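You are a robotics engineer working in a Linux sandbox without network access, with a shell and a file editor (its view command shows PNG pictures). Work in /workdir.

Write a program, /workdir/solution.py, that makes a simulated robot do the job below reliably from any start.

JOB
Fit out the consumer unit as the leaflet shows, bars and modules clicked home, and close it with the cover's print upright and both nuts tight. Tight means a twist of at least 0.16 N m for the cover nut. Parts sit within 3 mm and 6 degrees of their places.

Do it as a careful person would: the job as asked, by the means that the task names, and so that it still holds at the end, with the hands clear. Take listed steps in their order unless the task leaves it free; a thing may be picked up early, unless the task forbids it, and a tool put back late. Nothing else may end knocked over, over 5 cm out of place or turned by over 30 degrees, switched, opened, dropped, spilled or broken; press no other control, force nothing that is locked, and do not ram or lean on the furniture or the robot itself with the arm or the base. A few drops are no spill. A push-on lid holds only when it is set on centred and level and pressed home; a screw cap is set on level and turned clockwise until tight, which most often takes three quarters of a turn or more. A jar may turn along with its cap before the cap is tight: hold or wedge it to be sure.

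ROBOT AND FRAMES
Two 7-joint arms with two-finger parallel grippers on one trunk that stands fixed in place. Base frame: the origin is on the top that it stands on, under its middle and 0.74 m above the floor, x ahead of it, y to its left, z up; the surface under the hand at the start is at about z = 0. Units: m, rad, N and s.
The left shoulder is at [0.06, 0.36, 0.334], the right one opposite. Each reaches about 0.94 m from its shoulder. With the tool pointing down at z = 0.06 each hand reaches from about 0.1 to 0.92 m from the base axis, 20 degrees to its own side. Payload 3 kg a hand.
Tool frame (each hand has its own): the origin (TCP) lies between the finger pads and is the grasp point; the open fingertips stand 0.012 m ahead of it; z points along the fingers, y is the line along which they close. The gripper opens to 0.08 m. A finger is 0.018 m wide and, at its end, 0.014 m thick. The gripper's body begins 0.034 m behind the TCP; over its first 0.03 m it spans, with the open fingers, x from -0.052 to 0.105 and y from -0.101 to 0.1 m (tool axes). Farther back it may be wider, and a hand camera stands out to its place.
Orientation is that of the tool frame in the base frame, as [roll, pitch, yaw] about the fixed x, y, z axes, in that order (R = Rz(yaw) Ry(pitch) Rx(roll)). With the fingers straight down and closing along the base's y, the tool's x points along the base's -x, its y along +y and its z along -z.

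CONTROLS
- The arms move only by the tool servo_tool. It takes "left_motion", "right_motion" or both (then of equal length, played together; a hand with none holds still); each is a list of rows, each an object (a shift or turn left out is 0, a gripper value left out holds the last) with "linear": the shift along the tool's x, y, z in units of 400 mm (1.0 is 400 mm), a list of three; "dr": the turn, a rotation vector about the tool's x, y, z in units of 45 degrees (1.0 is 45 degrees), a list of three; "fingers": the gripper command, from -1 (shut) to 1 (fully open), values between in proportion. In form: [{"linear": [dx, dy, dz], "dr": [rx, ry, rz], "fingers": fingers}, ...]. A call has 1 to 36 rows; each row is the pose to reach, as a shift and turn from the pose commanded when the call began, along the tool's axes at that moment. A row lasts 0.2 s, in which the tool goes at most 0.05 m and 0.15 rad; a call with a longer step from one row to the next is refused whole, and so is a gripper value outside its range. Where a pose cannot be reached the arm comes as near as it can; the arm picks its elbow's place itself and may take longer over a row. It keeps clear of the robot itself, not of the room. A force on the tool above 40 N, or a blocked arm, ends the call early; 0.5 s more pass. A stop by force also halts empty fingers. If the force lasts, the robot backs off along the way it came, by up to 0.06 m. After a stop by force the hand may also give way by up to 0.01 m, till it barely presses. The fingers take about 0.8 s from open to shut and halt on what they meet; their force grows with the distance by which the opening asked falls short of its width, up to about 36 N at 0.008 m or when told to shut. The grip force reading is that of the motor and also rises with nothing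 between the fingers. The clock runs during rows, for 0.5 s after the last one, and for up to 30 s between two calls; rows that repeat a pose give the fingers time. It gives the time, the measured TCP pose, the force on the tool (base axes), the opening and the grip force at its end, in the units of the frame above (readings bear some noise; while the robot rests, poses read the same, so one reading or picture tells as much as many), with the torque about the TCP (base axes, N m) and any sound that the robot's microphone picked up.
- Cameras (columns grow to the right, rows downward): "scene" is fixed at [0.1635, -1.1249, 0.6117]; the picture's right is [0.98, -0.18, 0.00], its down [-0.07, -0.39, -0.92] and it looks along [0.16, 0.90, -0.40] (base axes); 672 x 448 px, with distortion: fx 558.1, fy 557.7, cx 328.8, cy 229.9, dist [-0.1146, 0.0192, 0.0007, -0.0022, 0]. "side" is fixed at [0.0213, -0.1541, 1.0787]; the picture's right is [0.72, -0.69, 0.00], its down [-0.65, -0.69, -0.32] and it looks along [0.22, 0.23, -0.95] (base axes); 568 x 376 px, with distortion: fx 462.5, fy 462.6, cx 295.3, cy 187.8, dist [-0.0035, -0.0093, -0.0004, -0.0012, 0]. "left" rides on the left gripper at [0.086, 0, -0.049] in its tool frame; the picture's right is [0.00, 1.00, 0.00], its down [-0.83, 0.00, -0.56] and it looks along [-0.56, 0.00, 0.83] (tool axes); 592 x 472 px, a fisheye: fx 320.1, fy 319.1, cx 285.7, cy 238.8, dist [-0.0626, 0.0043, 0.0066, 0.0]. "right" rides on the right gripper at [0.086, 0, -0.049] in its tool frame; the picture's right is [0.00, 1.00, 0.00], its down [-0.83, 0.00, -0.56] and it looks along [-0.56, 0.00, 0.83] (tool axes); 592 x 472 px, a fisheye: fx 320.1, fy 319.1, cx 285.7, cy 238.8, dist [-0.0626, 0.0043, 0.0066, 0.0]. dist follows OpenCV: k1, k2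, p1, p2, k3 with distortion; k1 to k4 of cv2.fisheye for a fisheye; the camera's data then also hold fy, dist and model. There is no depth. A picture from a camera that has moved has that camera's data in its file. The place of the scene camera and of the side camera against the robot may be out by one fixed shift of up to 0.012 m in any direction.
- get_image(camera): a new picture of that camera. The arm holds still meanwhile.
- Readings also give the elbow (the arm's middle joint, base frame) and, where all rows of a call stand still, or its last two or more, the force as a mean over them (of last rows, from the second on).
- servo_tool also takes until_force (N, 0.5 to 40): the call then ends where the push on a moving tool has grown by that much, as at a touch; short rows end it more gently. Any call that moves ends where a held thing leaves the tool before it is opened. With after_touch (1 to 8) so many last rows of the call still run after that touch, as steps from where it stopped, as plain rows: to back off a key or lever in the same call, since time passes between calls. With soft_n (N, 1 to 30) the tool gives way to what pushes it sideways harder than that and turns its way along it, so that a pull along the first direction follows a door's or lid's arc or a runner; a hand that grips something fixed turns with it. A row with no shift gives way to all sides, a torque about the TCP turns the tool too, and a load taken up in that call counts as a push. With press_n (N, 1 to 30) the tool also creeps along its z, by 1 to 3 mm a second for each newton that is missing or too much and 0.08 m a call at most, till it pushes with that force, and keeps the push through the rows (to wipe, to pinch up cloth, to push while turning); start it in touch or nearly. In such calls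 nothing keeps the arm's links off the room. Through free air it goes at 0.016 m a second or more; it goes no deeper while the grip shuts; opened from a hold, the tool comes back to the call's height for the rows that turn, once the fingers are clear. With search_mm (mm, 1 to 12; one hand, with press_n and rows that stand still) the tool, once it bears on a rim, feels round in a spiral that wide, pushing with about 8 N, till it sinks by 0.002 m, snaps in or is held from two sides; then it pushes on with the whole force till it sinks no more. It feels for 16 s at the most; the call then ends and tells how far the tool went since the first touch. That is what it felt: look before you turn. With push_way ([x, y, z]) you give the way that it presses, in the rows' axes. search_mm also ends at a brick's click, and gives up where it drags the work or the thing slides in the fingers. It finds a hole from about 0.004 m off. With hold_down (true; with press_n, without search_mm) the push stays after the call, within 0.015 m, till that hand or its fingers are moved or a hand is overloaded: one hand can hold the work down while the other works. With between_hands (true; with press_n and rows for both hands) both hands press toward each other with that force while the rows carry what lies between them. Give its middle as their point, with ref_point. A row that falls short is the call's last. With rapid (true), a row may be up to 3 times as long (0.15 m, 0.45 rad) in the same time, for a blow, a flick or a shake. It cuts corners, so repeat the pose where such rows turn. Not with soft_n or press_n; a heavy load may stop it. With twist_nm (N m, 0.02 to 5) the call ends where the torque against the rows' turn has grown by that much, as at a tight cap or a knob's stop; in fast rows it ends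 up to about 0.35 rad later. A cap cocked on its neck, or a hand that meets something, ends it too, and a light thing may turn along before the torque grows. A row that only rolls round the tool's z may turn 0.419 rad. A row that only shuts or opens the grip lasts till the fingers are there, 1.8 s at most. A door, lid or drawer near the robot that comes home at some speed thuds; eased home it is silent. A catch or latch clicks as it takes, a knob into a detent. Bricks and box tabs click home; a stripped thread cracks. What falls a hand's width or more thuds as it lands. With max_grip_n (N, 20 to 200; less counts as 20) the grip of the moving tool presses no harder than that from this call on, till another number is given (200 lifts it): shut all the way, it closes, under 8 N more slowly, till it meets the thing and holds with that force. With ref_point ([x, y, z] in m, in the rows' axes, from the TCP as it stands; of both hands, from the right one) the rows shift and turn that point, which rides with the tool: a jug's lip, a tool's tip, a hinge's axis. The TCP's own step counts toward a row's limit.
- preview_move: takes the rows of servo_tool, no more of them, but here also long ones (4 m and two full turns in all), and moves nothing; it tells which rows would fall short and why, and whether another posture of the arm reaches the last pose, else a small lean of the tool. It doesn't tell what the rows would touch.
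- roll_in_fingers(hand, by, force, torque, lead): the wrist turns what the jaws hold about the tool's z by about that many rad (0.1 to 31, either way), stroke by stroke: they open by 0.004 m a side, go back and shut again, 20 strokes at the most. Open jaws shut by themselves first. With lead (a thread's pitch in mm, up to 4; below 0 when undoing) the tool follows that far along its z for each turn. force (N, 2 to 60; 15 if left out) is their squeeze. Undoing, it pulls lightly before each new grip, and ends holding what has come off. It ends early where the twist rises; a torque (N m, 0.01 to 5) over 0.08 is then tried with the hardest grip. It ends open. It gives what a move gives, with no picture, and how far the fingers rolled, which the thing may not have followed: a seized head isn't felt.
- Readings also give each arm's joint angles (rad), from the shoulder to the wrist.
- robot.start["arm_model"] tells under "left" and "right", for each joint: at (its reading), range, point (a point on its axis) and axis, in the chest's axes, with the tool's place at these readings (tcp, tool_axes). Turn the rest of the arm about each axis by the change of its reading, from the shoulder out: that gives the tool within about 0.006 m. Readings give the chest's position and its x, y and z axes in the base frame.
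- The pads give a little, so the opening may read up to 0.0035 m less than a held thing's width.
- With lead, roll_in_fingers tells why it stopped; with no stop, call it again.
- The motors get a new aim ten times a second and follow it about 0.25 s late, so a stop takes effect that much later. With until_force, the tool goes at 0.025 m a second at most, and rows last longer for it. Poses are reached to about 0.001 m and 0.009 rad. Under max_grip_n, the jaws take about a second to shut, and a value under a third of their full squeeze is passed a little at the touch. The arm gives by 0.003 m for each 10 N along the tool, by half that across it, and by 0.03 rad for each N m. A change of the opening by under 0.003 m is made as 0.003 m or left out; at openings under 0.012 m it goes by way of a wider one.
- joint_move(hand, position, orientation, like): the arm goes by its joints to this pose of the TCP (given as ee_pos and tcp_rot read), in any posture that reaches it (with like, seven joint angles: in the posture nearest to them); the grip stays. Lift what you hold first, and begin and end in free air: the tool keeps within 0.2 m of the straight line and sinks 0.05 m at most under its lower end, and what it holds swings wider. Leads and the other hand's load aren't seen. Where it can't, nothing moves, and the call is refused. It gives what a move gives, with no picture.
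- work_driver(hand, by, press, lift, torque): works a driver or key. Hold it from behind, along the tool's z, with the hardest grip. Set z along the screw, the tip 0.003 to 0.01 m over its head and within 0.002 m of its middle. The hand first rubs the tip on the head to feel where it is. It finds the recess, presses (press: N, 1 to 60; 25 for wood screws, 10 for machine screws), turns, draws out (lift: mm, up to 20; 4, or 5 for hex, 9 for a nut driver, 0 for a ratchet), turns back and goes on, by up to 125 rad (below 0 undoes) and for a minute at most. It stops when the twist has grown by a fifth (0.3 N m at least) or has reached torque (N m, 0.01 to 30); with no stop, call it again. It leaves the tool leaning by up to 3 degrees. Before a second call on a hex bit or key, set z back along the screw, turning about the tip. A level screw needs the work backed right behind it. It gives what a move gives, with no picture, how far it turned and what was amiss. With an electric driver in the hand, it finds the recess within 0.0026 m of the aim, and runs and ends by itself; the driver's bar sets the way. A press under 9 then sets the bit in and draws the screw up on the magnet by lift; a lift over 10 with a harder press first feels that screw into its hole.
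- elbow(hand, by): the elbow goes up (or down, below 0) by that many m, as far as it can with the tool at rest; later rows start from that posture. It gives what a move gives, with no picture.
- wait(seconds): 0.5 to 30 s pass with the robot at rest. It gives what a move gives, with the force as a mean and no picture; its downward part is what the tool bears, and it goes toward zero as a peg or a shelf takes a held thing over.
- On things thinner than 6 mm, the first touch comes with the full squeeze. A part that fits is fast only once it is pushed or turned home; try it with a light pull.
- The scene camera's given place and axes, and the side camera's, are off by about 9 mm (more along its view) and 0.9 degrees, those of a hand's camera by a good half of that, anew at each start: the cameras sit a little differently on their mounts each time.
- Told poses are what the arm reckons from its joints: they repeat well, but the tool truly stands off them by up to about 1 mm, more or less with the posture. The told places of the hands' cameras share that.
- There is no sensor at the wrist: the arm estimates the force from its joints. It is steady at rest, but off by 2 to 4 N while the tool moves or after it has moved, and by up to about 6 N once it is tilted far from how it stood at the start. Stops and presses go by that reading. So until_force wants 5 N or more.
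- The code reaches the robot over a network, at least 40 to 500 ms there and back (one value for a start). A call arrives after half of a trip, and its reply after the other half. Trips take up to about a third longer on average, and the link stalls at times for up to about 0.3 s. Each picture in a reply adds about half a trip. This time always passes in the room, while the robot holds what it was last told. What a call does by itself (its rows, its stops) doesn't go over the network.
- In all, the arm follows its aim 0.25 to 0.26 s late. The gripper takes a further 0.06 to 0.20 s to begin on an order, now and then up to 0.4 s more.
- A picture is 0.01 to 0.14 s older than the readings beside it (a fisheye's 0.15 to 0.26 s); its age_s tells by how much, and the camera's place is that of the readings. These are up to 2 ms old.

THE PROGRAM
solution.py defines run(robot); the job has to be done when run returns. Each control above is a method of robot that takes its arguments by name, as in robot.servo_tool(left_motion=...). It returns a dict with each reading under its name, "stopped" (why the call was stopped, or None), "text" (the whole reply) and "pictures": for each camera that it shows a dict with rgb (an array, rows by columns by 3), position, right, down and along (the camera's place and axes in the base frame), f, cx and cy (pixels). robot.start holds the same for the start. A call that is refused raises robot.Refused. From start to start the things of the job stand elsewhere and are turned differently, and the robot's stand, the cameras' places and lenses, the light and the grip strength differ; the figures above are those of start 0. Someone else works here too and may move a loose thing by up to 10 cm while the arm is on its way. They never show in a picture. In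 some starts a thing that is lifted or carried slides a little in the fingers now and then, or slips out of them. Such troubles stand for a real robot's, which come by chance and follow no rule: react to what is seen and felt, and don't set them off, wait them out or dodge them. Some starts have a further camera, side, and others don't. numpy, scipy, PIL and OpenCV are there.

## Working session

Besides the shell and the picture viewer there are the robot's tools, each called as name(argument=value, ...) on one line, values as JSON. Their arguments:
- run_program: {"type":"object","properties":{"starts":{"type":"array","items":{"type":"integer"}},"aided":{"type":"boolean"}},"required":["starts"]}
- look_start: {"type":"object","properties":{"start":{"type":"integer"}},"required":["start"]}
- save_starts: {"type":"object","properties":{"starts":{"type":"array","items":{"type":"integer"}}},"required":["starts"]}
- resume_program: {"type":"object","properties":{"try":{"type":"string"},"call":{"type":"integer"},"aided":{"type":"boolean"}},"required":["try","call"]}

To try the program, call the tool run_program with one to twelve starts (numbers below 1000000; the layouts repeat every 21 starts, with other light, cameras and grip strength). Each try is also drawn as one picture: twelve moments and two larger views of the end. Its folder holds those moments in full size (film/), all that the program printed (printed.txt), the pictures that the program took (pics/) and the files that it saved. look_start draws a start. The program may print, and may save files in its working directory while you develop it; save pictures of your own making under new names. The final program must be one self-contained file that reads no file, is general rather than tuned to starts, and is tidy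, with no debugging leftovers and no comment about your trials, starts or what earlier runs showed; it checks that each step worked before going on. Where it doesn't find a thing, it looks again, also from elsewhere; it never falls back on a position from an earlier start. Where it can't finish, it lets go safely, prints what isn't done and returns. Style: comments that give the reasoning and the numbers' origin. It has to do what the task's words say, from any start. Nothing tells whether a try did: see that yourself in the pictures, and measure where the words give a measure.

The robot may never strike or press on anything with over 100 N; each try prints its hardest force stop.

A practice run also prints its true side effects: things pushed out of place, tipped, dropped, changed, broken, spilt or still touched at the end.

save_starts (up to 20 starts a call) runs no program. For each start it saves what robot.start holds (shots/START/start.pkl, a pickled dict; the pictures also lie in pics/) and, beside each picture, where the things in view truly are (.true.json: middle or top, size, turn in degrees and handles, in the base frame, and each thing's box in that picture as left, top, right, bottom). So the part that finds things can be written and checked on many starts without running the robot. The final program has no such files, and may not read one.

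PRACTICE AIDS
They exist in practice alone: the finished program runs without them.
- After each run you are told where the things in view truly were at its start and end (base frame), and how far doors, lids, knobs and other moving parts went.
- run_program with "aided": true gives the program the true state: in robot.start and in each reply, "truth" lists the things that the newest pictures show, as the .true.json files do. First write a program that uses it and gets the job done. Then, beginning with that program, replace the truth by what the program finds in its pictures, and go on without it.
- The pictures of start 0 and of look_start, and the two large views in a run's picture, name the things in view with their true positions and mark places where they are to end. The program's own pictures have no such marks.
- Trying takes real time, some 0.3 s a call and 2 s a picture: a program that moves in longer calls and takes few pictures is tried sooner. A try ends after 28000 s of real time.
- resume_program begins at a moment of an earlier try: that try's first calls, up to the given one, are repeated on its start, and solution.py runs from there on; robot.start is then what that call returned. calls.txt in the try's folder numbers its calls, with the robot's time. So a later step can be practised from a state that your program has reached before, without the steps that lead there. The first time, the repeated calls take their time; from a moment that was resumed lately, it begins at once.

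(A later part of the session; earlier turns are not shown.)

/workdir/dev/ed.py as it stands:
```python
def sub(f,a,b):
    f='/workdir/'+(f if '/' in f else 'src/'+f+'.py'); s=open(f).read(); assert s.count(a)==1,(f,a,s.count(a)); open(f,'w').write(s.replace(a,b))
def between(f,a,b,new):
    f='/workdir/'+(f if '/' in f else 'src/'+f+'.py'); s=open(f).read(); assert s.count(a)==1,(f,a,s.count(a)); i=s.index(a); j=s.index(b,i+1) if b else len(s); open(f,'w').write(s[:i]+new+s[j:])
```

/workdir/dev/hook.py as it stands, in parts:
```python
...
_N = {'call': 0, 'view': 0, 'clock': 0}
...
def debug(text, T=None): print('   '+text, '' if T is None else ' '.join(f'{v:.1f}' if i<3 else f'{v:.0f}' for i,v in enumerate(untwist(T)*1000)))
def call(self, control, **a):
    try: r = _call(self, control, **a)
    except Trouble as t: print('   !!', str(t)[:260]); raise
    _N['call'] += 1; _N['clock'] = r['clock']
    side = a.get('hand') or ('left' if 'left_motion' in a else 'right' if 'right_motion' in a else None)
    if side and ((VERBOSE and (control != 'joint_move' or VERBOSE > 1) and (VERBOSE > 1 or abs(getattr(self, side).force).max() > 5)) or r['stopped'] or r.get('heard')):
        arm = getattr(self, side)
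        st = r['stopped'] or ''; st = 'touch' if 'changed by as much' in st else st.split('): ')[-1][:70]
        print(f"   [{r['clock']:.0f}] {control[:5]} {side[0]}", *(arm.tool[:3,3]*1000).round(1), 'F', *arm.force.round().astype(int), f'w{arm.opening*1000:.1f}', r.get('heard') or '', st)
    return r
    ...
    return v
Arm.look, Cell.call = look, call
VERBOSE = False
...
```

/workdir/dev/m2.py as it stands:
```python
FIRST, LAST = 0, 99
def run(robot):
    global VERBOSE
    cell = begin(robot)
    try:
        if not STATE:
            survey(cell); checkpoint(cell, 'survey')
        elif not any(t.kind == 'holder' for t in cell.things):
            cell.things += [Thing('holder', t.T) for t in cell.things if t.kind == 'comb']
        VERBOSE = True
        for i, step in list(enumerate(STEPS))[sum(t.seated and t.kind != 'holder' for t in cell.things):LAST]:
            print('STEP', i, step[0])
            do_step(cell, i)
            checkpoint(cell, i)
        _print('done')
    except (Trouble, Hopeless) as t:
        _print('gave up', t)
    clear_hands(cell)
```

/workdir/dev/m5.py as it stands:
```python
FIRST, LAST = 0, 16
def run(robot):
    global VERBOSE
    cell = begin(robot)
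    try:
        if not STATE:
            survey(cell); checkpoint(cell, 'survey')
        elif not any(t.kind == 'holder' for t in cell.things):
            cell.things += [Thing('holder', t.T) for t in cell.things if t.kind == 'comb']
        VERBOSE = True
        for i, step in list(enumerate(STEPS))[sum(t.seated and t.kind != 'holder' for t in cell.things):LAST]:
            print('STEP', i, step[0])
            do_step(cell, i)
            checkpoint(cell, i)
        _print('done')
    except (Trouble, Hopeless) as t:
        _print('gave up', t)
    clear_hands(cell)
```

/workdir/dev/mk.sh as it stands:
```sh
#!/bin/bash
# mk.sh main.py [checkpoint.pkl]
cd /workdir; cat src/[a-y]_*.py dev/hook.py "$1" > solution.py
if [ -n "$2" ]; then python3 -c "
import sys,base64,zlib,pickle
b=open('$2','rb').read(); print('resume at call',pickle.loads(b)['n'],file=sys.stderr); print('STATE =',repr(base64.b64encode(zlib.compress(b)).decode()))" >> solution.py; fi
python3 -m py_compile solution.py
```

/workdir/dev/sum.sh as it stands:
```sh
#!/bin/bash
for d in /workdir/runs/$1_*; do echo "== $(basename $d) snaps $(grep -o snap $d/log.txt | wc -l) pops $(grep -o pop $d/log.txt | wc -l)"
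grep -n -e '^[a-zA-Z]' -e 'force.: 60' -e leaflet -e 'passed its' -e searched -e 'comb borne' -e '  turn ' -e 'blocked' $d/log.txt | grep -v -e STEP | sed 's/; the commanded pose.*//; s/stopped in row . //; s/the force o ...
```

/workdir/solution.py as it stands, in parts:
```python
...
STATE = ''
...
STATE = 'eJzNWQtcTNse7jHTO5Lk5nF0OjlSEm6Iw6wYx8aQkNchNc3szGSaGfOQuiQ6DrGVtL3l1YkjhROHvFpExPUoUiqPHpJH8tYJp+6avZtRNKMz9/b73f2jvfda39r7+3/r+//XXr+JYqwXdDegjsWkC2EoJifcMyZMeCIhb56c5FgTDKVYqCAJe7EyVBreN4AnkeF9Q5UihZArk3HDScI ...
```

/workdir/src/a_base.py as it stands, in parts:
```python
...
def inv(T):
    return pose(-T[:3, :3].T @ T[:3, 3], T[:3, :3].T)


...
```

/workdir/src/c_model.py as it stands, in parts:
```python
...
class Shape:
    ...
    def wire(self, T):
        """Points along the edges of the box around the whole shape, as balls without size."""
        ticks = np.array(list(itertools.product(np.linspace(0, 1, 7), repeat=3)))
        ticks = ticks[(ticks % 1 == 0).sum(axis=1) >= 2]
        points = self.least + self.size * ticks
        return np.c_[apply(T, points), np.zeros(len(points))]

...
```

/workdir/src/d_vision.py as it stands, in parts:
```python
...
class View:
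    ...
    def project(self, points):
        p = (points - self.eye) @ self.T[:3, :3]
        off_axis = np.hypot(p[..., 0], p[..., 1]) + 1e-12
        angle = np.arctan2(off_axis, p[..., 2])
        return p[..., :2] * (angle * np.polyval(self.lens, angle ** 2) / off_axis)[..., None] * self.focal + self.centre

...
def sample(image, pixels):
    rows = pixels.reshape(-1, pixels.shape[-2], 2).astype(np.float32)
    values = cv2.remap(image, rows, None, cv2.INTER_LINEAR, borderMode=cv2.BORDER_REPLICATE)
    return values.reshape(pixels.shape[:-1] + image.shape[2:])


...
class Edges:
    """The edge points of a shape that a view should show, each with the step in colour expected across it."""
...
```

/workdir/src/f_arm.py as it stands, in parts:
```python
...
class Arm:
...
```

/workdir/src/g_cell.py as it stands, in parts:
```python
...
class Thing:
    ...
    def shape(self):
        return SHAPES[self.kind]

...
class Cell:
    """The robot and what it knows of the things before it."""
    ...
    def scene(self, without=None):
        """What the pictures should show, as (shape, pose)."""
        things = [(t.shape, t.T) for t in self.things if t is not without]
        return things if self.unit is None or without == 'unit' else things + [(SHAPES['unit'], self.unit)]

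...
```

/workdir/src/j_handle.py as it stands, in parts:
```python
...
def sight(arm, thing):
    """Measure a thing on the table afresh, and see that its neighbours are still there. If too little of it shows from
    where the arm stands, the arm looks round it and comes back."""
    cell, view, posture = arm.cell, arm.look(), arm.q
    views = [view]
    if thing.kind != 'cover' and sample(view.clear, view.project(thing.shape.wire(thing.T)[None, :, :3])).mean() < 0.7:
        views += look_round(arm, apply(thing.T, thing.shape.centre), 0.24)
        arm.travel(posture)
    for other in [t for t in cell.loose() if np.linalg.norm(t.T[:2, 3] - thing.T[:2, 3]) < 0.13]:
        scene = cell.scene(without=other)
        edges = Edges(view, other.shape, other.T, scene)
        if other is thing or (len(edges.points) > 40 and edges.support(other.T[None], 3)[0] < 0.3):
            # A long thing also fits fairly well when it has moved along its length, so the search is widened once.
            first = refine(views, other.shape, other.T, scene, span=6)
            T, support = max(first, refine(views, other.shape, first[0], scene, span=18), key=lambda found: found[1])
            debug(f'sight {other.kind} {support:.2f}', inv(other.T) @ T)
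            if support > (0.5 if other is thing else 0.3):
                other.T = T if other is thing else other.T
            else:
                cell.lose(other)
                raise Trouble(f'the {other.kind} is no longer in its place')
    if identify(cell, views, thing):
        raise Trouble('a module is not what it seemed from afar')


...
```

```bash
cd /workdir; python3 - <<'E'
exec(open('/workdir/dev/ed.py').read())
sub('j_handle',"""    views = [view]
    if thing.kind != 'cover' and sample(view.clear, view.project(thing.shape.wire(thing.T)[None, :, :3])).mean() < 0.7:
""","""    views, shown = [view], sample(view.clear, view.project(thing.shape.wire(thing.T)[None, :, :3])).mean()
    if (shown < 0.7 and thing.kind != 'cover') or len(Edges(view, thing.shape, thing.T, cell.scene(thing)).points) < 15:
""")
s=open('dev/hook.py').read()
s=s.replace("Arm.look, Cell.call = look, call","""_check = Arm.check_arrival
def check_arrival(self, within):
    miss = inv(self.aim) @ self.tool
    try: _check(self, within)
    except Trouble: debug(f'missed q {self.q.round(2)} {_N.get("text", "")[:300]!r}', miss); raise
Arm.look, Cell.call, Arm.check_arrival = look, call, check_arrival""").replace("_N['clock'] = r['clock']","_N['clock'] = r['clock']; _N['text'] = r['text']")
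open('dev/hook.py','w').write(s)
E
dev/mk.sh dev/m5.py runs/050_start534/ck_a.pkl
```

```text
resume at call 990
```

resume_program(try="050_start534", call=990, aided=true)

```text
start 534: the program ran to its end; ended at 1713 s after 128 calls; force stops 0; side effects: none; picture: runs/057_start534/film.png
truly, at the start (base frame, m): cable inlet middle [0.239, -0.076, 0.012], turned -119.0 degrees; cable inlet middle [0.176, -0.136, 0.012], turned -72.0 degrees; comb busbar middle [0.485, -0.37, 0.015], turned -90.0 degrees; consumer unit cover middle [0.386, 0.25, 0.028], turned -94.0 degrees; neutral bar middle [0.197, 0.132, 0.011], turned -95.0 degrees; earth bar middle [0.246, 0.209, 0.011], turned -81.0 degrees; red main switch middle [0.381, -0.436, 0.037], turned -90.0 degrees; yellow trip switch middle [0.376, -0.322, 0.037], turned -74.0 degrees; purple marked breaker middle [0.277, -0.443, 0.037], turned -93.0 degrees; blue marked breaker middle [0.199, -0.273, 0.037], turned -73.0 degrees; blue marked breaker middle [0.176, -0.449, 0.037], turned -81.0 degrees; black marked breaker middle [0.225, -0.399, 0.037], turned -99.0 degrees; green marked breaker middle [0.207, -0.505, 0.037], turned -90.0 degrees; green marked breaker middle [0.222, -0.345, 0.037], turned -86.0 degrees; stair timer module middle [0.382, -0.381, 0.035], turned -92.0 degrees; blank module middle [0.349, -0.488, 0.033], turned -77.0 degrees
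truly, at the end (base frame, m): cable inlet middle [0.272, -0.16, 0.033], turned -90.0 degrees; cable inlet middle [0.272, -0.04, 0.033], turned -90.0 degrees; comb busbar middle [0.323, -0.1, 0.067], turned -90.0 degrees; consumer unit cover middle [0.386, 0.25, 0.028], turned -94.0 degrees; neutral bar middle [0.422, -0.04, 0.036], turned -90.0 degrees; earth bar middle [0.422, -0.16, 0.036], turned -90.0 degrees; red main switch middle [0.36, -0.001, 0.059], turned -90.0 degrees; yellow trip switch middle [0.36, -0.037, 0.059], turned -90.0 degrees; purple marked breaker middle [0.36, -0.064, 0.059], turned -90.0 degrees; blue marked breaker middle [0.36, -0.082, 0.059], turned -90.0 degrees; blue marked breaker middle [0.36, -0.1, 0.059], turned -91.0 degrees; black marked breaker middle [0.36, -0.118, 0.059], turned -90.0 degrees; green marked breaker middle [0.36, -0.136, 0.059], turned -90.0 degrees; green marked breaker middle [0.36, -0.154, 0.059], turned -90.0 degrees; stair timer module middle [0.36, -0.172, 0.057], turned -90.0 degrees; blank module middle [0.36, -0.208, 0.055], turned -90.0 degrees
done
```

```bash
cd /workdir; grep -v -e '   home' -e suspects -e '  unit' runs/057_start534/log.txt | cut -c1-400 | head -40
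```

```text
STEP 15 comb
   choice right cost 30 q [ 0.1  0.3 -0.1  2.1 -0.5  2.  -0.4] [ 390.5 -467.8  100.3] yaw -152.5 tilt 81.0 
   v0   v1   v2   v3   v4   v5   sight comb 0.03 -0.0 -0.5 -3.0 -159 -0 -0
comb: the comb is no longer in its place
   v9   v10   v11   v12   v13   examine comb 1.75 0.94 [ 0.443 -0.319  0.004] [-0. -1. -0.] 
   turn comb right cost 116 w 0.011 [ 419.6 -380.8   15.7] yaw 64.7 tilt 15.0 -> [ 410.3 -342.1  128. ] yaw 59.9 tilt 75.0 
   v14   sight comb 1.00 -0.1 -0.0 -0.4 0 2 -0
   v15   held comb 0.85 0.1 0.1 -0.0 -0 1 0
   slid comb 0.87 -0.1 0.2 -0.3 -1 5 2
   [1608] servo r 410.0 -342.5 128.7 F -1 0 -3 w10.2  touch
   [1609] servo r 410.1 -342.5 128.6 F 0 0 -3 w10.2  touch
   choice right cost 28 q [-0.2  0.4 -0.1  2.   0.4  2.2  0.2] [ 413.4 -357.8  100. ] yaw 149.9 tilt 81.0 
   v16   v17   v18   v19   v20   v21   sight comb 0.83 -0.1 0.1 0.5 -42 1 -1
   v22   held comb 0.85 -0.0 0.1 -0.0 -0 -0 -0
   slid comb 0.87 0.1 0.1 -0.6 -0 4 0
   comb borne -1.1 [-1.3 -1.  -2.7] [ 0.17  0.06 -0.17] -0.1 0.4 -0.1 -2 -0 -1
   [1700] servo r 326.5 -99.5 90.2 F -2 0 -1 w60.2  touch
   [1701] servo r 326.8 -100.1 89.9 F -2 0 -1 w60.2  touch
   touch -0.4 -0.2 -0.5 0 2 -1
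== checkpoint 15 after call 1112 clock 1704 cpu 24
```

```bash
cd /workdir; dev/mk.sh dev/m2.py; grep -c "^STATE = " solution.py; du -sh runs; df -h /workdir | tail -1
```

```text
1
4.5G	runs
/dev/vda        252G  6.1G   76G   8% /
```

run_program(starts=[1011,1012,1013,1014,1015,1016,1017,1018])

```text
start 1011: the program ran to its end; ended at 2298 s after 1091 calls; force stops 0; side effects: none; picture: runs/058_start1011/film.png
truly, at the start (base frame, m): cable inlet middle [0.191, 0.037, 0.012], turned -68.0 degrees; cable inlet middle [0.235, -0.021, 0.012], turned -76.0 degrees; comb busbar middle [0.485, -0.22, 0.015], turned -90.0 degrees; consumer unit cover middle [0.39, 0.39, 0.028], turned -89.0 degrees; neutral bar middle [0.17, 0.193, 0.011], turned -102.0 degrees; earth bar middle [0.201, 0.446, 0.011], turned -102.0 degrees; red main switch middle [0.385, -0.306, 0.037], turned -91.0 degrees; yellow trip switch middle [0.374, -0.155, 0.037], turned -91.0 degrees; purple marked breaker middle [0.28, -0.302, 0.037], turned -94.0 degrees; blue marked breaker middle [0.268, -0.13, 0.037], turned -105.0 degrees; blue marked breaker middle [0.152, -0.238, 0.037], turned -103.0 degrees; black marked breaker middle [0.257, -0.253, 0.037], turned -91.0 degrees; green marked breaker middle [0.286, -0.398, 0.037], turned -120.0 degrees; green marked breaker middle [0.236, -0.18, 0.037], turned -86.0 degrees; stair timer module middle [0.405, -0.222, 0.035], turned -86.0 degrees; blank module middle [0.385, -0.356, 0.033], turned -86.0 degrees
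truly, at the end (base frame, m): cable inlet middle [0.272, 0.11, 0.033], turned -90.0 degrees; cable inlet middle [0.272, -0.01, 0.033], turned -90.0 degrees; comb busbar middle [0.324, 0.05, 0.067], turned -90.0 degrees; consumer unit cover middle [0.36, 0.05, 0.073], turned -90.0 degrees; neutral bar middle [0.422, 0.11, 0.036], turned -90.0 degrees; earth bar middle [0.422, -0.01, 0.036], turned -90.0 degrees; red main switch middle [0.36, 0.149, 0.059], turned -90.0 degrees; yellow trip switch middle [0.36, 0.113, 0.059], turned -90.0 degrees; purple marked breaker middle [0.36, 0.086, 0.059], turned -90.0 degrees; blue marked breaker middle [0.36, 0.068, 0.059], turned -90.0 degrees; blue marked breaker middle [0.36, 0.05, 0.059], turned -90.0 degrees; black marked breaker middle [0.36, 0.032, 0.059], turned -90.0 degrees; green marked breaker middle [0.36, -0.004, 0.059], turned -90.0 degrees; green marked breaker middle [0.36, 0.014, 0.059], turned -90.0 degrees; stair timer module middle [0.36, -0.022, 0.057], turned -90.0 degrees; blank module middle [0.36, -0.058, 0.055], turned -90.0 degrees
done

start 1012: the program ran to its end; ended at 2515 s after 1282 calls; force stops 1, the hardest at 41 N; side effects: none; picture: runs/058_start1012/film.png
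truly, at the start (base frame, m): cable inlet middle [0.219, 0.011, 0.012], turned -123.0 degrees; cable inlet middle [0.239, -0.164, 0.012], turned -92.0 degrees; comb busbar middle [0.485, -0.32, 0.015], turned -90.0 degrees; consumer unit cover middle [0.38, 0.313, 0.028], turned -93.0 degrees; neutral bar middle [0.241, 0.201, 0.011], turned -75.0 degrees; earth bar middle [0.169, 0.295, 0.011], turned -124.0 degrees; red main switch middle [0.39, -0.381, 0.037], turned -86.0 degrees; yellow trip switch middle [0.386, -0.259, 0.037], turned -87.0 degrees; purple marked breaker middle [0.247, -0.392, 0.037], turned -82.0 degrees; blue marked breaker middle [0.18, -0.239, 0.037], turned -75.0 degrees; blue marked breaker middle [0.229, -0.444, 0.037], turned -99.0 degrees; black marked breaker middle [0.289, -0.347, 0.037], turned -82.0 degrees; green marked breaker middle [0.27, -0.534, 0.037], turned -65.0 degrees; green marked breaker middle [0.284, -0.242, 0.037], turned -110.0 degrees; stair timer module middle [0.401, -0.322, 0.035], turned -87.0 degrees; blank module middle [0.329, -0.448, 0.033], turned -77.0 degrees
truly, at the end (base frame, m): cable inlet middle [0.271, 0.01, 0.033], turned -90.0 degrees; comb busbar middle [0.324, -0.051, 0.067], turned -90.0 degrees; consumer unit cover middle [0.359, -0.05, 0.073], turned -90.0 degrees; neutral bar middle [0.422, 0.01, 0.036], turned -90.0 degrees; red main switch middle [0.36, 0.049, 0.059], turned -90.0 degrees; yellow trip switch middle [0.36, 0.013, 0.059], turned -90.0 degrees; purple marked breaker middle [0.36, -0.014, 0.059], turned -90.0 degrees; blue marked breaker middle [0.36, -0.05, 0.059], turned -90.0 degrees; blue marked breaker middle [0.36, -0.032, 0.059], turned -90.0 degrees; black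 marked breaker middle [0.36, -0.068, 0.059], turned -90.0 degrees; green marked breaker middle [0.36, -0.104, 0.059], turned -90.0 degrees; green marked breaker middle [0.36, -0.086, 0.059], turned -90.0 degrees; stair timer module middle [0.36, -0.122, 0.057], turned -90.0 degrees; blank module middle [0.36, -0.158, 0.055], turned -90.0 degrees; blank module middle [0.36, -0.14, 0.055], turned -90.0 degrees; cover nut middle [0.36, 0.083, 0.092], turned -94.0 degrees
done

start 1013: the program ran to its end; ended at 3012 s after 1609 calls; force stops 0; side effects: none; picture: runs/058_start1013/film.png
truly, at the start (base frame, m): cable inlet middle [0.231, -0.102, 0.012], turned -75.0 degrees; cable inlet middle [0.238, -0.186, 0.012], turned -95.0 degrees; comb busbar middle [0.485, -0.37, 0.015], turned -90.0 degrees; consumer unit cover middle [0.378, 0.26, 0.028], turned -89.0 degrees; neutral bar middle [0.174, 0.113, 0.011], turned -67.0 degrees; earth bar middle [0.225, 0.254, 0.011], turned -84.0 degrees; red main switch middle [0.377, -0.443, 0.037], turned -91.0 degrees; yellow trip switch middle [0.375, -0.313, 0.037], turned -94.0 degrees; purple marked breaker middle [0.265, -0.448, 0.037], turned -92.0 degrees; blue marked breaker middle [0.15, -0.178, 0.037], turned -85.0 degrees; blue marked breaker middle [0.27, -0.499, 0.037], turned -105.0 degrees; black marked breaker middle [0.238, -0.301, 0.037], turned -93.0 degrees; green marked breaker middle [0.165, -0.538, 0.037], turned -116.0 degrees; green marked breaker middle [0.258, -0.39, 0.037], turned -85.0 degrees; stair timer module middle [0.383, -0.368, 0.035], turned -93.0 degrees; blank module middle [0.405, -0.503, 0.033], turned -72.0 degrees
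truly, at the end (base frame, m): cable inlet middle [0.272, -0.04, 0.033], turned -90.0 degrees; cable inlet middle [0.272, -0.16, 0.033], turned -90.0 degrees; comb busbar middle [0.324, -0.101, 0.067], turned 90.0 degrees; consumer unit cover middle [0.361, -0.101, 0.073], turned -90.0 degrees; neutral bar middle [0.422, -0.04, 0.036], turned -90.0 degrees; earth bar middle [0.422, -0.16, 0.036], turned -90.0 degrees; red main switch middle [0.36, -0.001, 0.059], turned -90.0 degrees; yellow trip switch middle [0.36, -0.037, 0.059], turned -90.0 degrees; purple marked breaker middle [0.36, -0.064, 0.059], turned -90.0 degrees; blue marked breaker middle [0.36, -0.1, 0.059], turned -90.0 degrees; blue marked breaker middle [0.36, -0.082, 0.059], turned -90.0 degrees; black marked breaker middle [0.36, -0.118, 0.059], turned -90.0 degrees; green marked breaker middle [0.36, -0.154, 0.059], turned -90.0 degrees; green marked breaker middle [0.36, -0.136, 0.059], turned -90.0 degrees; stair timer module middle [0.36, -0.172, 0.057], turned -90.0 degrees; blank module middle [0.36, -0.19, 0.055], turned -90.0 degrees
done

start 1014: the program ran to its end; ended at 2282 s after 1090 calls; force stops 0; side effects: none; picture: runs/058_start1014/film.png
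truly, at the start (base frame, m): cable inlet middle [0.165, 0.042, 0.012], turned -95.0 degrees; cable inlet middle [0.221, 0.144, 0.012], turned -112.0 degrees; comb busbar middle [0.485, -0.17, 0.015], turned -90.0 degrees; consumer unit cover middle [0.4, 0.431, 0.028], turned -93.0 degrees; neutral bar middle [0.254, 0.352, 0.011], turned -118.0 degrees; earth bar middle [0.188, 0.44, 0.011], turned -101.0 degrees; red main switch middle [0.378, -0.241, 0.037], turned -78.0 degrees; yellow trip switch middle [0.379, -0.099, 0.037], turned -101.0 degrees; purple marked breaker middle [0.143, -0.126, 0.037], turned -57.0 degrees; blue marked breaker middle [0.272, -0.078, 0.037], turned -110.0 degrees; blue marked breaker middle [0.193, -0.288, 0.037], turned -111.0 degrees; black marked breaker middle [0.25, -0.219, 0.037], turned -118.0 degrees; green marked breaker middle [0.281, -0.366, 0.037], turned -88.0 degrees; green marked breaker middle [0.269, -0.149, 0.037], turned -96.0 degrees; stair timer module middle [0.386, -0.156, 0.035], turned -88.0 degrees; blank module middle [0.302, -0.299, 0.033], turned -100.0 degrees
truly, at the end (base frame, m): cable inlet middle [0.272, 0.04, 0.033], turned -90.0 degrees; cable inlet middle [0.271, 0.16, 0.033], turned -90.0 degrees; comb busbar middle [0.324, 0.099, 0.067], turned 90.0 degrees; consumer unit cover middle [0.36, 0.101, 0.073], turned -90.0 degrees; neutral bar middle [0.422, 0.16, 0.036], turned -90.0 degrees; earth bar middle [0.422, 0.04, 0.036], turned 90.0 degrees; red main switch middle [0.36, 0.199, 0.059], turned -90.0 degrees; yellow trip switch middle [0.36, 0.163, 0.059], turned -90.0 degrees; purple marked breaker middle [0.36, 0.136, 0.059], turned -90.0 degrees; blue marked breaker middle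 [0.36, 0.118, 0.059], turned -90.0 degrees; blue marked breaker middle [0.36, 0.1, 0.059], turned -90.0 degrees; black marked breaker middle [0.36, 0.082, 0.059], turned -90.0 degrees; green marked breaker middle [0.36, 0.046, 0.059], turned -90.0 degrees; green marked breaker middle [0.36, 0.064, 0.059], turned -90.0 degrees; stair timer module middle [0.36, 0.028, 0.057], turned -90.0 degrees; blank module middle [0.36, -0.008, 0.055], turned -90.0 degrees
done

start 1015: the program ran to its end; ended at 2357 s after 1243 calls; force stops 0; side effects: none; picture: runs/058_start1015/film.png
truly, at the start (base frame, m): cable inlet middle [0.165, 0.02, 0.012], turned -55.0 degrees; cable inlet middle [0.211, 0.028, 0.012], turned -93.0 degrees; comb busbar middle [0.485, -0.22, 0.015], turned -90.0 degrees; consumer unit cover middle [0.391, 0.407, 0.028], turned -87.0 degrees; neutral bar middle [0.257, 0.255, 0.011], turned -105.0 degrees; earth bar middle [0.173, 0.373, 0.011], turned -80.0 degrees; red main switch middle [0.386, -0.303, 0.037], turned -86.0 degrees; yellow trip switch middle [0.394, -0.146, 0.037], turned -67.0 degrees; purple marked breaker middle [0.226, -0.309, 0.037], turned -93.0 degrees; blue marked breaker middle [0.195, -0.093, 0.037], turned -121.0 degrees; blue marked breaker middle [0.285, -0.349, 0.037], turned -89.0 degrees; black marked breaker middle [0.146, -0.228, 0.037], turned -110.0 degrees; green marked breaker middle [0.251, -0.397, 0.037], turned -95.0 degrees; green marked breaker middle [0.25, -0.205, 0.037], turned -85.0 degrees; stair timer module middle [0.406, -0.249, 0.035], turned -76.0 degrees; blank module middle [0.408, -0.355, 0.033], turned -91.0 degrees
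truly, at the end (base frame, m): cable inlet middle [0.272, -0.01, 0.033], turned -90.0 degrees; cable inlet middle [0.272, 0.11, 0.033], turned -90.0 degrees; comb busbar middle [0.323, 0.049, 0.067], turned 90.0 degrees; consumer unit cover middle [0.361, 0.05, 0.073], turned -90.0 degrees; neutral bar middle [0.422, 0.11, 0.036], turned -90.0 degrees; red main switch middle [0.36, 0.149, 0.059], turned -90.0 degrees; yellow trip switch middle [0.36, 0.113, 0.059], turned -90.0 degrees; purple marked breaker middle [0.36, 0.086, 0.059], turned -90.0 degrees; blue marked breaker middle [0.36, 0.068, 0.059], turned -90.0 degrees; blue marked breaker middle [0.36, 0.05, 0.059], turned -90.0 degrees; black marked breaker middle [0.36, 0.032, 0.059], turned -90.0 degrees; green marked breaker middle [0.36, -0.004, 0.059], turned -90.0 degrees; green marked breaker middle [0.36, 0.014, 0.059], turned -90.0 degrees; stair timer module middle [0.36, -0.022, 0.057], turned -90.0 degrees; blank module middle [0.36, -0.04, 0.055], turned -90.0 degrees; blank module middle [0.36, -0.058, 0.055], turned -90.0 degrees
done

start 1016: the program ran to its end; ended at 1838 s after 962 calls; force stops 1, the hardest at 58 N; side effects: none; picture: runs/058_start1016/film.png
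truly, at the start (base frame, m): cable inlet middle [0.181, 0.03, 0.012], turned -77.0 degrees; cable inlet middle [0.207, -0.084, 0.012], turned -114.0 degrees; comb busbar middle [0.485, -0.32, 0.015], turned -90.0 degrees; consumer unit cover middle [0.386, 0.335, 0.028], turned -91.0 degrees; neutral bar middle [0.202, 0.127, 0.011], turned -68.0 degrees; earth bar middle [0.139, 0.228, 0.011], turned -51.0 degrees; red main switch middle [0.41, -0.407, 0.037], turned -85.0 degrees; yellow trip switch middle [0.416, -0.244, 0.037], turned -110.0 degrees; purple marked breaker middle [0.227, -0.403, 0.037], turned -77.0 degrees; blue marked breaker middle [0.204, -0.184, 0.037], turned -63.0 degrees; blue marked breaker middle [0.29, -0.445, 0.037], turned -89.0 degrees; black marked breaker middle [0.163, -0.245, 0.037], turned -103.0 degrees; green marked breaker middle [0.238, -0.504, 0.037], turned -54.0 degrees; green marked breaker middle [0.22, -0.3, 0.037], turned -102.0 degrees; stair timer module middle [0.4, -0.307, 0.035], turned -79.0 degrees; blank module middle [0.402, -0.459, 0.033], turned -87.0 degrees
truly, at the end (base frame, m): cable inlet middle [0.272, -0.11, 0.033], turned -90.0 degrees; cable inlet middle [0.272, 0.01, 0.033], turned -90.0 degrees; comb busbar middle [0.324, -0.05, 0.067], turned 90.0 degrees; consumer unit cover middle [0.36, -0.05, 0.073], turned -90.0 degrees; neutral bar middle [0.422, 0.01, 0.036], turned -90.0 degrees; earth bar middle [0.422, -0.11, 0.036], turned -90.0 degrees; red main switch middle [0.36, 0.049, 0.059], turned -90.0 degrees; yellow trip switch middle [0.36, 0.013, 0.059], turned -90.0 degrees; purple marked breaker middle [0.36, -0.014, 0.059], turned -90.0 degrees; blue marked breaker middle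 [0.36, -0.032, 0.059], turned -90.0 degrees; blue marked breaker middle [0.36, -0.05, 0.059], turned -90.0 degrees; black marked breaker middle [0.36, -0.068, 0.059], turned -90.0 degrees; green marked breaker middle [0.36, -0.086, 0.059], turned -90.0 degrees; green marked breaker middle [0.36, -0.104, 0.059], turned -90.0 degrees; stair timer module middle [0.36, -0.122, 0.057], turned -90.0 degrees; blank module middle [0.36, -0.14, 0.055], turned -90.0 degrees
done

start 1017: the program ran to its end; ended at 2202 s after 992 calls; force stops 0; side effects: none; picture: runs/058_start1017/film.png
truly, at the start (base frame, m): cable inlet middle [0.239, -0.076, 0.012], turned -119.0 degrees; cable inlet middle [0.176, -0.136, 0.012], turned -72.0 degrees; comb busbar middle [0.485, -0.37, 0.015], turned -90.0 degrees; consumer unit cover middle [0.386, 0.249, 0.028], turned -94.0 degrees; neutral bar middle [0.197, 0.132, 0.011], turned -95.0 degrees; earth bar middle [0.246, 0.209, 0.011], turned -81.0 degrees; red main switch middle [0.38, -0.436, 0.037], turned -91.0 degrees; yellow trip switch middle [0.376, -0.322, 0.037], turned -74.0 degrees; purple marked breaker middle [0.277, -0.443, 0.037], turned -93.0 degrees; blue marked breaker middle [0.199, -0.273, 0.037], turned -73.0 degrees; blue marked breaker middle [0.176, -0.449, 0.037], turned -81.0 degrees; black marked breaker middle [0.225, -0.399, 0.037], turned -99.0 degrees; green marked breaker middle [0.207, -0.505, 0.037], turned -90.0 degrees; green marked breaker middle [0.222, -0.345, 0.037], turned -86.0 degrees; stair timer module middle [0.382, -0.381, 0.035], turned -92.0 degrees; blank module middle [0.349, -0.488, 0.033], turned -77.0 degrees
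truly, at the end (base frame, m): cable inlet middle [0.272, -0.16, 0.033], turned -90.0 degrees; comb busbar middle [0.323, -0.101, 0.067], turned 89.0 degrees; consumer unit cover middle [0.36, -0.101, 0.073], turned -90.0 degrees; neutral bar middle [0.422, -0.04, 0.036], turned -90.0 degrees; earth bar middle [0.422, -0.16, 0.036], turned -90.0 degrees; red main switch middle [0.36, -0.001, 0.059], turned -90.0 degrees; yellow trip switch middle [0.36, -0.037, 0.059], turned -90.0 degrees; purple marked breaker middle [0.36, -0.064, 0.059], turned -90.0 degrees; blue marked breaker middle [0.36, -0.082, 0.059], turned -91.0 degrees; blue marked breaker middle [0.36, -0.1, 0.059], turned -91.0 degrees; black marked breaker middle [0.36, -0.118, 0.059], turned -91.0 degrees; green marked breaker middle [0.36, -0.136, 0.059], turned -90.0 degrees; green marked breaker middle [0.36, -0.154, 0.059], turned -90.0 degrees; stair timer module middle [0.36, -0.172, 0.057], turned -90.0 degrees; blank module middle [0.36, -0.208, 0.055], turned -90.0 degrees; blank module middle [0.36, -0.19, 0.055], turned -90.0 degrees
done

start 1018: the program ran to its end; ended at 378 s after 136 calls; force stops 0; side effects: none; picture: runs/058_start1018/film.png
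truly, at the start (base frame, m): cable inlet middle [0.164, 0.101, 0.012], turned -59.0 degrees; cable inlet middle [0.216, 0.039, 0.012], turned -79.0 degrees; comb busbar middle [0.485, -0.22, 0.015], turned -90.0 degrees; consumer unit cover middle [0.381, 0.398, 0.028], turned -90.0 degrees; neutral bar middle [0.178, 0.227, 0.011], turned -122.0 degrees; earth bar middle [0.261, 0.371, 0.011], turned -97.0 degrees; red main switch middle [0.382, -0.303, 0.037], turned -86.0 degrees; yellow trip switch middle [0.378, -0.172, 0.037], turned -85.0 degrees; purple marked breaker middle [0.153, -0.196, 0.037], turned -69.0 degrees; blue marked breaker middle [0.21, -0.111, 0.037], turned -75.0 degrees; blue marked breaker middle [0.269, -0.299, 0.037], turned -110.0 degrees; black marked breaker middle [0.268, -0.161, 0.037], turned -88.0 degrees; green marked breaker middle [0.285, -0.419, 0.037], turned -55.0 degrees; green marked breaker middle [0.27, -0.233, 0.037], turned -74.0 degrees; stair timer module middle [0.38, -0.248, 0.035], turned -81.0 degrees; blank module middle [0.401, -0.356, 0.033], turned -89.0 degrees
truly, at the end (base frame, m): cable inlet middle [0.164, 0.101, 0.012], turned -59.0 degrees; cable inlet middle [0.216, 0.039, 0.012], turned -79.0 degrees; comb busbar middle [0.485, -0.22, 0.015], turned -90.0 degrees; consumer unit cover middle [0.381, 0.398, 0.028], turned -90.0 degrees; neutral bar middle [0.092, 0.146, 0.011], turned -152.0 degrees; earth bar middle [0.261, 0.371, 0.011], turned -97.0 degrees; red main switch middle [0.382, -0.303, 0.037], turned -86.0 degrees; yellow trip switch middle [0.378, -0.172, 0.037], turned -85.0 degrees; purple marked breaker middle [0.153, -0.196, 0.037], turned -69.0 degrees; blue marked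 breaker middle [0.21, -0.111, 0.037], turned -75.0 degrees; blue marked breaker middle [0.269, -0.299, 0.037], turned -110.0 degrees; black marked breaker middle [0.268, -0.161, 0.037], turned -88.0 degrees; green marked breaker middle [0.285, -0.419, 0.037], turned -55.0 degrees; green marked breaker middle [0.27, -0.233, 0.037], turned -74.0 degrees; stair timer module middle [0.38, -0.248, 0.035], turned -81.0 degrees; blank module middle [0.401, -0.356, 0.033], turned -89.0 degrees
gave up the neutral could not be fitted
```

```bash
cd /workdir; dev/sum.sh 058 130 | grep -v -e leaflet -e 'force.: 60' -e 'comb borne' | uniq -f1 | head -70; grep -h missed runs/058_*/log.txt | cut -c1-300 | head; cut -c1-150 runs/058_start1018/log.txt | head -24
```

```text
== 058_start1011 snaps 13 pops 0
32:neutral: the neutral does not click
129:red: (right hand): the held thing left the tool
132:   turn red left cost 10 w 0.036 [331.2 127.9  74.1] yaw -24.5 tilt 11.7 -> [ 427.6 -301.5   51.5] yaw -30.1 tilt 0.0 
== 058_start1012 snaps 13 pops 0
9:neutral: (right hand): the held thing left the tool
18:   turn neutral left cost 122 w 0.022 [222.7 170.2  19. ] yaw 113.8 tilt 30.0 -> [200. 138.  76.] yaw -89.8 tilt 60.0 
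25:   turn neutral left cost 33 w 0.014 [206. 150.  76.] yaw 0.2 tilt 45.0 -> [225.1 192.   17. ] yaw 90.2 tilt 45.0 
79:earth: the earth does not sit in the fingers as it should
234:blue: (right hand): the held thing left the tool
243:   turn blank right cost 55 w 0.045 [ 434.2 -524.1   23.9] yaw 64.9 tilt 45.0 -> [ 482.5 -462.    60. ] yaw 60.2 tilt 45.0 
253:   turn blank right cost 42 w 0.045 [ 426.2 -661.5   17.8] yaw 80.5 tilt 45.0 -> [ 429.5 -492.2   63. ] yaw 60.2 tilt 45.0 
386:   [1833] servo r 360.4 -163.4 87.7 F 4 4 -1 w44.2 snap  limit at 41 N 
== 058_start1013 snaps 15 pops 2
50:inlet: the fingers did not close on the inlet as they should
151:blue: stopped (right hand): the held thing left the tool
154:   turn blue right cost 296 w 0.061 [ 334.5 -420.7   24.1] yaw 80.7 tilt 15.1 -> [175.  150.   23.8] yaw -59.8 tilt 15.0 
164:   turn blue left cost 45 w 0.045 [197.3 164.9  17.8] yaw -150.1 tilt 45.0 -> [200.  141.   63.5] yaw -89.8 tilt 45.0 
218:black: (right hand): the held thing left the tool
414:nut: stopped (right hand): the held thing left the tool
417:   turn nut right cost 286 w 0.018 [ 457.7 -305.8   19.1] yaw 159.2 tilt 0.0 -> [ 394.8 -397.    19. ] yaw 150.2 tilt 0.0 
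419:   turn nut left cost 290 w 0.018 [ 463.8 -308.6   16.1] yaw 153.4 tilt 0.0 -> [ 400. -350.   16.] yaw 60.2 tilt 0.0 
421:   turn nut right cost 293 w 0.018 [ 458.5 -304.9   16.1] yaw 159.6 tilt 15.0 -> [ 394.8 -397.    16. ] yaw 150.2 tilt 15.0 
428:   turn nut right cost 58 w 0.020 [ 404.5 -392.2   19. ] yaw -119.8 tilt 45.0 -> [ 396.8 -405.5   22.4] yaw -119.8 tilt 30.0 
432:nut: (right hand): the held thing left the tool
435:   turn nut right cost 73 w 0.020 [ 416.  -394.9   22.1] yaw -126.8 tilt 45.0 -> [ 395.4 -408.    23.2] yaw -119.8 tilt 30.0 
== 058_start1014 snaps 13 pops 0
51:earth: the earth is no longer in its place
== 058_start1015 snaps 13 pops 0
33:earth: the earth is no longer in its place
45:earth: the right arm refuses to go on
55:earth: the earth is no longer in its place
== 058_start1016 snaps 13 pops 0
120:   [500] servo r 227.8 -403.0 59.4 F -4 -2 0 w30.0   limit at 58 N 
== 058_start1017 snaps 13 pops 0
== 058_start1018 snaps 0 pops 0
11:neutral: the left arm has no clear way
   missed q [ 1.04  0.31 -0.01  2.07  0.    0.76 -0.54] 'clock: 634.8\nleft_ee_pos: [0.1379, 0.8127, 0.5247]\nleft_tcp_rot: [-3.14, 0.0, -1.742]\nleft_ft_force: [-0.8, -1.4, -0.7]\nleft_ft_torque: [0.19, 0.05, 0.09]\nleft_gripper_width: 0.0213\nleft_grip_force: 0.1\nleft_joint angles: [-1.351, -0.3,
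   missed q [ 1.08  0.48  0.18  2.06 -0.14  0.62 -0.48] 'clock: 163.2\nleft_ee_pos: [0.1389, 0.8128, 0.5243]\nleft_tcp_rot: [-3.141, 0.005, -1.74]\nleft_ft_force: [0.2, -0.2, -0.3]\nleft_ft_torque: [0.03, 0.24, 0.01]\nleft_gripper_width: 0.0801\nleft_grip_force: 0.0\nleft_joint angles: [-1.342, -0.3
   missed q [-0.21  0.01 -0.01  2.65  0.    0.48 -1.8 ] 'clock: 1124.5\nleft_ee_pos: [0.1389, 0.8129, 0.5249]\nleft_tcp_rot: [3.14, 0.001, -1.742]\nleft_ft_force: [-0.8, -0.5, -1.6]\nleft_ft_torque: [-0.1, -0.11, 0.05]\nleft_gripper_width: 0.0602\nleft_grip_force: 0.0\nleft_joint angles: [-1.346, -0
   missed q [-0.9  -0.06  0.21  2.62  0.39  1.31  0.26] 'clock: 752.0\nleft_ee_pos: [0.1382, 0.8129, 0.5243]\nleft_tcp_rot: [-3.14, 0.0, -1.744]\nleft_ft_force: [-0.3, -0.3, 0.5]\nleft_ft_torque: [0.09, 0.13, 0.05]\nleft_gripper_width: 0.051\nleft_grip_force: 0.1\nleft_joint angles: [-1.356, -0.3, -
   missed q [-0.2  -0.12 -0.01  2.97 -0.01  0.29 -1.79] 'clock: 1256.3\nleft_ee_pos: [0.1391, 0.8125, 0.525]\nleft_tcp_rot: [3.141, 0.002, -1.745]\nleft_ft_force: [-0.7, 0.5, 1.0]\nleft_ft_torque: [-0.03, -0.12, 0.07]\nleft_gripper_width: 0.0569\nleft_grip_force: 0.0\nleft_joint angles: [-1.353, -0.
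   missed q [ 1.31  0.36 -0.01  2.18  0.01  0.61 -0.28] 'clock: 1399.9\nleft_ee_pos: [0.1392, 0.8125, 0.525]\nleft_tcp_rot: [3.141, 0.002, -1.745]\nleft_ft_force: [-0.7, -1.0, 0.6]\nleft_ft_torque: [0.19, -0.03, 0.07]\nleft_gripper_width: 0.0569\nleft_grip_force: 0.1\nleft_joint angles: [-1.349, -0.
   missed q [ 1.23  0.36  0.06  2.22 -0.04  0.56 -0.35] 'clock: 1467.6\nleft_ee_pos: [0.1387, 0.8126, 0.5247]\nleft_tcp_rot: [-3.14, -0.002, -1.745]\nleft_ft_force: [0.7, -0.4, -0.4]\nleft_ft_torque: [0.09, 0.12, 0.02]\nleft_gripper_width: 0.0569\nleft_grip_force: 0.0\nleft_joint angles: [-1.353, -0
   missed q [ 1.29  0.27  0.    2.22 -0.    0.65 -0.4 ] 'clock: 1545.5\nleft_ee_pos: [0.1391, 0.8126, 0.5247]\nleft_tcp_rot: [3.14, 0.0, -1.742]\nleft_ft_force: [0.0, -0.6, 0.1]\nleft_ft_torque: [0.16, 0.08, 0.04]\nleft_gripper_width: 0.0569\nleft_grip_force: 0.0\nleft_joint angles: [-1.347, -0.3, -
   missed q [-0.68 -0.2  -0.08  2.95 -0.04  0.39 -2.78] 'clock: 1892.4\nleft_ee_pos: [0.1393, 0.8129, 0.5246]\nleft_tcp_rot: [3.14, 0.004, -1.742]\nleft_ft_force: [0.5, -1.3, 0.2]\nleft_ft_torque: [0.11, 0.1, 0.02]\nleft_gripper_width: 0.0507\nleft_grip_force: 0.1\nleft_joint angles: [-1.349, -0.302
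   missed q [ 0.13 -0.16  0.    2.81 -0.01  0.48  0.03] 'clock: 2117.5\nleft_ee_pos: [0.1388, 0.8135, 0.5243]\nleft_tcp_rot: [-3.142, 0.003, -1.744]\nleft_ft_force: [-0.3, -0.4, -1.1]\nleft_ft_torque: [0.0, 0.04, 0.03]\nleft_gripper_width: 0.0239\nleft_grip_force: 0.0\nleft_joint angles: [-1.351, -0
   leaflet 1.00 -13.6 21.2 -0.0 1 0 40
   leaflet 0.95 -14.2 23.1 0.1 0 -0 50
== checkpoint survey after call 76 clock 114 cpu 65
STEP 0 neutral
   v23   sight neutral 0.89 -0.9 -0.6 -0.1 -0 0 2
   tow left [161.8 202.   33.8] yaw -31.4 tilt 0.0 -> [ 65.2 131.3  33.8] yaw -61.4 tilt 0.0 
   [167] servo l 161.7 202.1 34.6 F 0 1 1 w0.0  touch
   [168] servo l 161.7 202.1 34.5 F 0 1 2 w0.0  touch
   [174] servo l 66.0 132.2 34.3 F 4 2 9 w0.0  
   choice right cost 55 q [ 0.4  0.4  1.1  2.2 -0.2  0.9  1.1] [ 92.4 146.5  18.4] yaw -151.2 tilt 15.0 
neutral: the left arm has no clear way
   choice right cost 55 q [ 0.4  0.4  1.1  2.2 -0.2  0.9  1.1] [ 92.4 146.5  18.4] yaw -151.2 tilt 15.0 
neutral: the left arm has no clear way
   choice right cost 55 q [ 0.4  0.4  1.1  2.2 -0.2  0.9  1.1] [ 92.4 146.5  18.4] yaw -151.2 tilt 15.0 
neutral: the left arm has no clear way
   choice right cost 55 q [ 0.4  0.4  1.1  2.2 -0.2  0.9  1.1] [ 92.4 146.5  18.4] yaw -151.2 tilt 15.0 
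neutral: the left arm has no clear way
   choice right cost 55 q [ 0.4  0.4  1.1  2.2 -0.2  0.9  1.1] [ 92.4 146.5  18.4] yaw -151.2 tilt 15.0 
neutral: the left arm has no clear way
   choice right cost 55 q [ 0.4  0.4  1.1  2.2 -0.2  0.9  1.1] [ 92.4 146.5  18.4] yaw -151.2 tilt 15.0 
neutral: the left arm has no clear way
   choice right cost 55 q [ 0.4  0.4  1.1  2.2 -0.2  0.9  1.1] [ 92.4 146.5  18.4] yaw -151.2 tilt 15.0 
neutral: the left arm has no clear way
   choice right cost 55 q [ 0.4  0.4  1.1  2.2 -0.2  0.9  1.1] [ 92.4 146.5  18.4] yaw -151.2 tilt 15.0 
```

```bash
cd /workdir; sed -n 112,126p runs/058_start1016/log.txt | cut -c1-150; echo; sed -n 376,390p runs/058_start1012/log.txt | cut -c1-150; echo; sed -n 20,62p runs/058_start1015/log.txt | cut -c1-170; sed -n 78,100p runs/058_start1018/calls.txt | tr '\n' ';'; ls runs/058_start1018/film
```

```text
   [476] servo r 360.6 13.3 82.4 F -4 -3 12 w45.0  
   [477] servo r 360.6 13.4 82.3 F -4 -4 17 w45.0  
   [478] servo r 360.6 13.4 82.2 F -5 -5 22 w45.0  
   [479] servo r 360.1 13.6 81.4 F -4 -1 22 w45.0 snap 
== checkpoint 5 after call 315 clock 482 cpu 92
STEP 6 purple
   shift purple right cost 74 [ 227.6 -403.1   57.7] yaw -167.4 tilt 45.0 [ 350. -250.    0.] yaw -90.2 tilt 0.0 
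   v45   sight purple 0.94 -0.1 0.2 0.1 0 -0 -2
   [500] servo r 227.8 -403.0 59.4 F -4 -2 0 w30.0  the force on the tool passed its limit at 58 N (the readings are from 
   [510] servo r 349.6 -249.8 60.5 F -2 -2 0 w17.5  touch
   [511] servo r 349.8 -249.7 60.5 F -3 -1 0 w17.5  touch
   choice left cost 17 q [ 1.1  0.6  0.   1.7 -0.   0.9 -0.4] [ 350.  -253.    59.5] yaw 89.8 tilt 0.0 
   v46   sight purple 0.95 -1.1 -1.0 -0.2 -0 0 -1
   v47   held purple 0.79 -0.1 0.2 -0.1 0 -0 0
   slid purple 0.80 -0.3 0.3 -0.3 1 1 0

   slid blank 0.98 -1.3 0.2 4.3 -1 -31 -0
   unit 0.91 -0.2 -0.4 -0.0 -1 0 -0
   v131   held blank 0.98 -0.1 0.0 -0.2 -0 -0 0
   slid blank 0.99 -0.3 0.1 -0.1 -0 1 0
   unit 0.97 0.1 0.2 0.1 -2 -0 0
   [1824] servo r 360.5 -165.4 88.5 F 0 -1 4 w44.2  touch
   [1825] servo r 360.5 -165.5 88.7 F 1 -1 1 w44.2  touch
   touch 2.5 0 2.9 -0.1 0.6 1 -2 3
   [1830] servo r 360.3 -163.6 89.1 F 1 -7 4 w44.2  
   beside lag 1.6 1.6 -0.3 0.9 1 -12 3
   [1833] servo r 360.4 -163.4 87.7 F 4 4 -1 w44.2 snap the force on the tool passed its limit at 41 N (the readings are from 
== checkpoint 14 after call 1077 clock 1837 cpu 278
STEP 15 comb
   choice right cost 19 q [ 0.8  0.1 -0.6  2.6 -0.2  0.5 -1.2] [ 484.2 -282.6   31. ] yaw -89.9 tilt 9.0 
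   v132   sight comb 1.00 -0.4 0.9 -0.0 -0 0 -0

   touch 0 0 -0.6 -0.2 1.2 1 -0 0
   [190] servo r 421.6 111.2 42.8 F 1 -2 9 w13.3  
   [191] servo r 421.7 111.4 42.7 F 0 -1 12 w13.3  
   [192] servo r 422.0 111.1 41.9 F 0 0 14 w13.3 snap 
== checkpoint 0 after call 119 clock 196 cpu 65
STEP 1 earth
   v26   sight earth 1.00 -0.5 1.1 0.0 0 -0 2
   tow left [183.6 342.8  36.1] yaw 175.3 tilt 55.0 -> [205.3 321.2  36.1] yaw -162.2 tilt 55.0 
   [220] servo l 184.3 343.1 36.4 F 1 2 1 w0.0  touch
   [222] servo l 183.5 343.2 36.4 F 1 2 1 w0.0  touch
   v27   sight earth 0.62 -13.9 10.9 0.0 0 -0 -354
   tow left [195.3 333.6  36.9] yaw -167.5 tilt 45.0 -> [212.7 308.7  36.9] yaw -152.5 tilt 45.0 
   v28   sight earth 0.40 -8.7 -11.2 -0.0 -0 0 -238
earth: the earth is no longer in its place
   v29   v30   v31   suspects 0.10 [0.36 0.05 0.04] 0.17 [0.18 0.37 0.01] 
   v32   v33   v34   v35   v36   examine earth 0.15 0.21 [ 0.423 -0.     0.036] [-0.02  0.14  0.99] 
   v37   v38   v39   v40   v41   v42   v43   v44   v45   v46   v47   suspects 0.10 [0.36 0.05 0.04] 0.28 [0.18 0.37 0.01] 
   v48   v49   v50   v51   v52   examine earth 0.22 0.31 [ 0.42  -0.007  0.039] [ 0.02 -0.06  1.  ] 
   v53   v54   v55   v56   v57   v58   v59   v60   v61   v62   v63   v64   suspects 0.10 [0.36 0.05 0.04] 0.15 [0.18 0.37 0.01] 
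   v65   v66   v67   v68   v69   examine earth 0.34 0.23 [ 0.421 -0.009  0.035] [-0.   -0.06 -1.  ] 
   v70   sight earth 1.00 0.5 0.7 -0.0 0 -0 -7
   tow right [183.9 342.7  36.2] yaw 175.4 tilt 55.0 -> [208.  299.6  36.2] yaw -168.0 tilt 55.0 
   [537] servo r 184.0 343.2 36.1 F 1 2 1 w0.0  touch
   [539] servo r 184.9 342.9 35.9 F 0 1 2 w0.0  touch
   !! joint_move was refused: it found no way there; nothing moved
earth: the right arm refuses to go on
   !! joint_move was refused: it found no way there; nothing moved
   !! joint_move was refused: it found no way there; nothing moved
earth: the right arm refuses to go on
   v71   sight earth 0.90 -13.4 0.4 -0.0 -0 0 -79
   tow right [202.4 299.9  31.9] yaw -52.5 tilt 12.0 -> [264.4 282.3  31.8] yaw -7.5 tilt 12.0 
   [579] servo r 202.8 300.1 34.4 F -1 1 0 w0.0  touch
   [580] servo r 202.9 300.2 34.3 F -1 0 2 w0.0  touch
   choice right cost 50 q [0.6 0.8 0.7 1.7 0.1 0.8 1.5] [225.1 294.9  19.4] yaw 157.5 tilt 30.0 
   v72   sight earth 0.09 -3.0 2.9 0.0 0 0 256
earth: the earth is no longer in its place
   v73   v74   v75   suspects 0.10 [0.36 0.05 0.04] 0.13 [0.19 0.32 0.01] 
   v76   v77   v78   v79   v80   examine earth 0.28 0.37 [0.429 0.109 0.044] [0.   1.   0.06] 
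   v81   v82   examine earth 1.49 0.83 [0.184 0.336 0.01 ] [ 0.01 -0.03  1.  ] 
   v83   sight earth 0.91 -0.8 -1.8 -0.0 0 -0 34
   tow right [202.3 300.3  31.7] yaw -50.5 tilt 12.0 -> [264.8 284.9  31.7] yaw -5.5 tilt 12.0 
   [707] servo r 202.5 300.9 34.4 F -1 0 2 w0.0  touch
   [709] servo r 202.4 301.2 34.4 F -2 1 3 w0.0  touch
78 150.2 s joint_move;79 152.2 s joint_move;80 154.7 s joint_move;81 157.1 s joint_move;82 158.4 s joint_move;83 159.6 s wait;84 159.7 s get_image;85 160.1 s preview_move;86 161.4 s servo_tool;87 163.6 s servo_tool;88 164.8 s servo_tool;89 166.9 s servo_tool;90 168.0 s servo_tool;91 173.6 s servo_tool;92 176.1 s servo_tool;93 184.5 s wait;94 185.7 s wait;95 194.2 s wait;96 195.3 s wait;97 203.5 s wait;98 204.7 s wait;99 213.0 s wait;100 214.2 s wait;00_0s.png
01_21s.png
02_40s.png
03_59s.png
04_77s.png
05_103s.png
06_147s.png
07_174s.png
08_213s.png
09_273s.png
10_330s.png
11_378s.png
```

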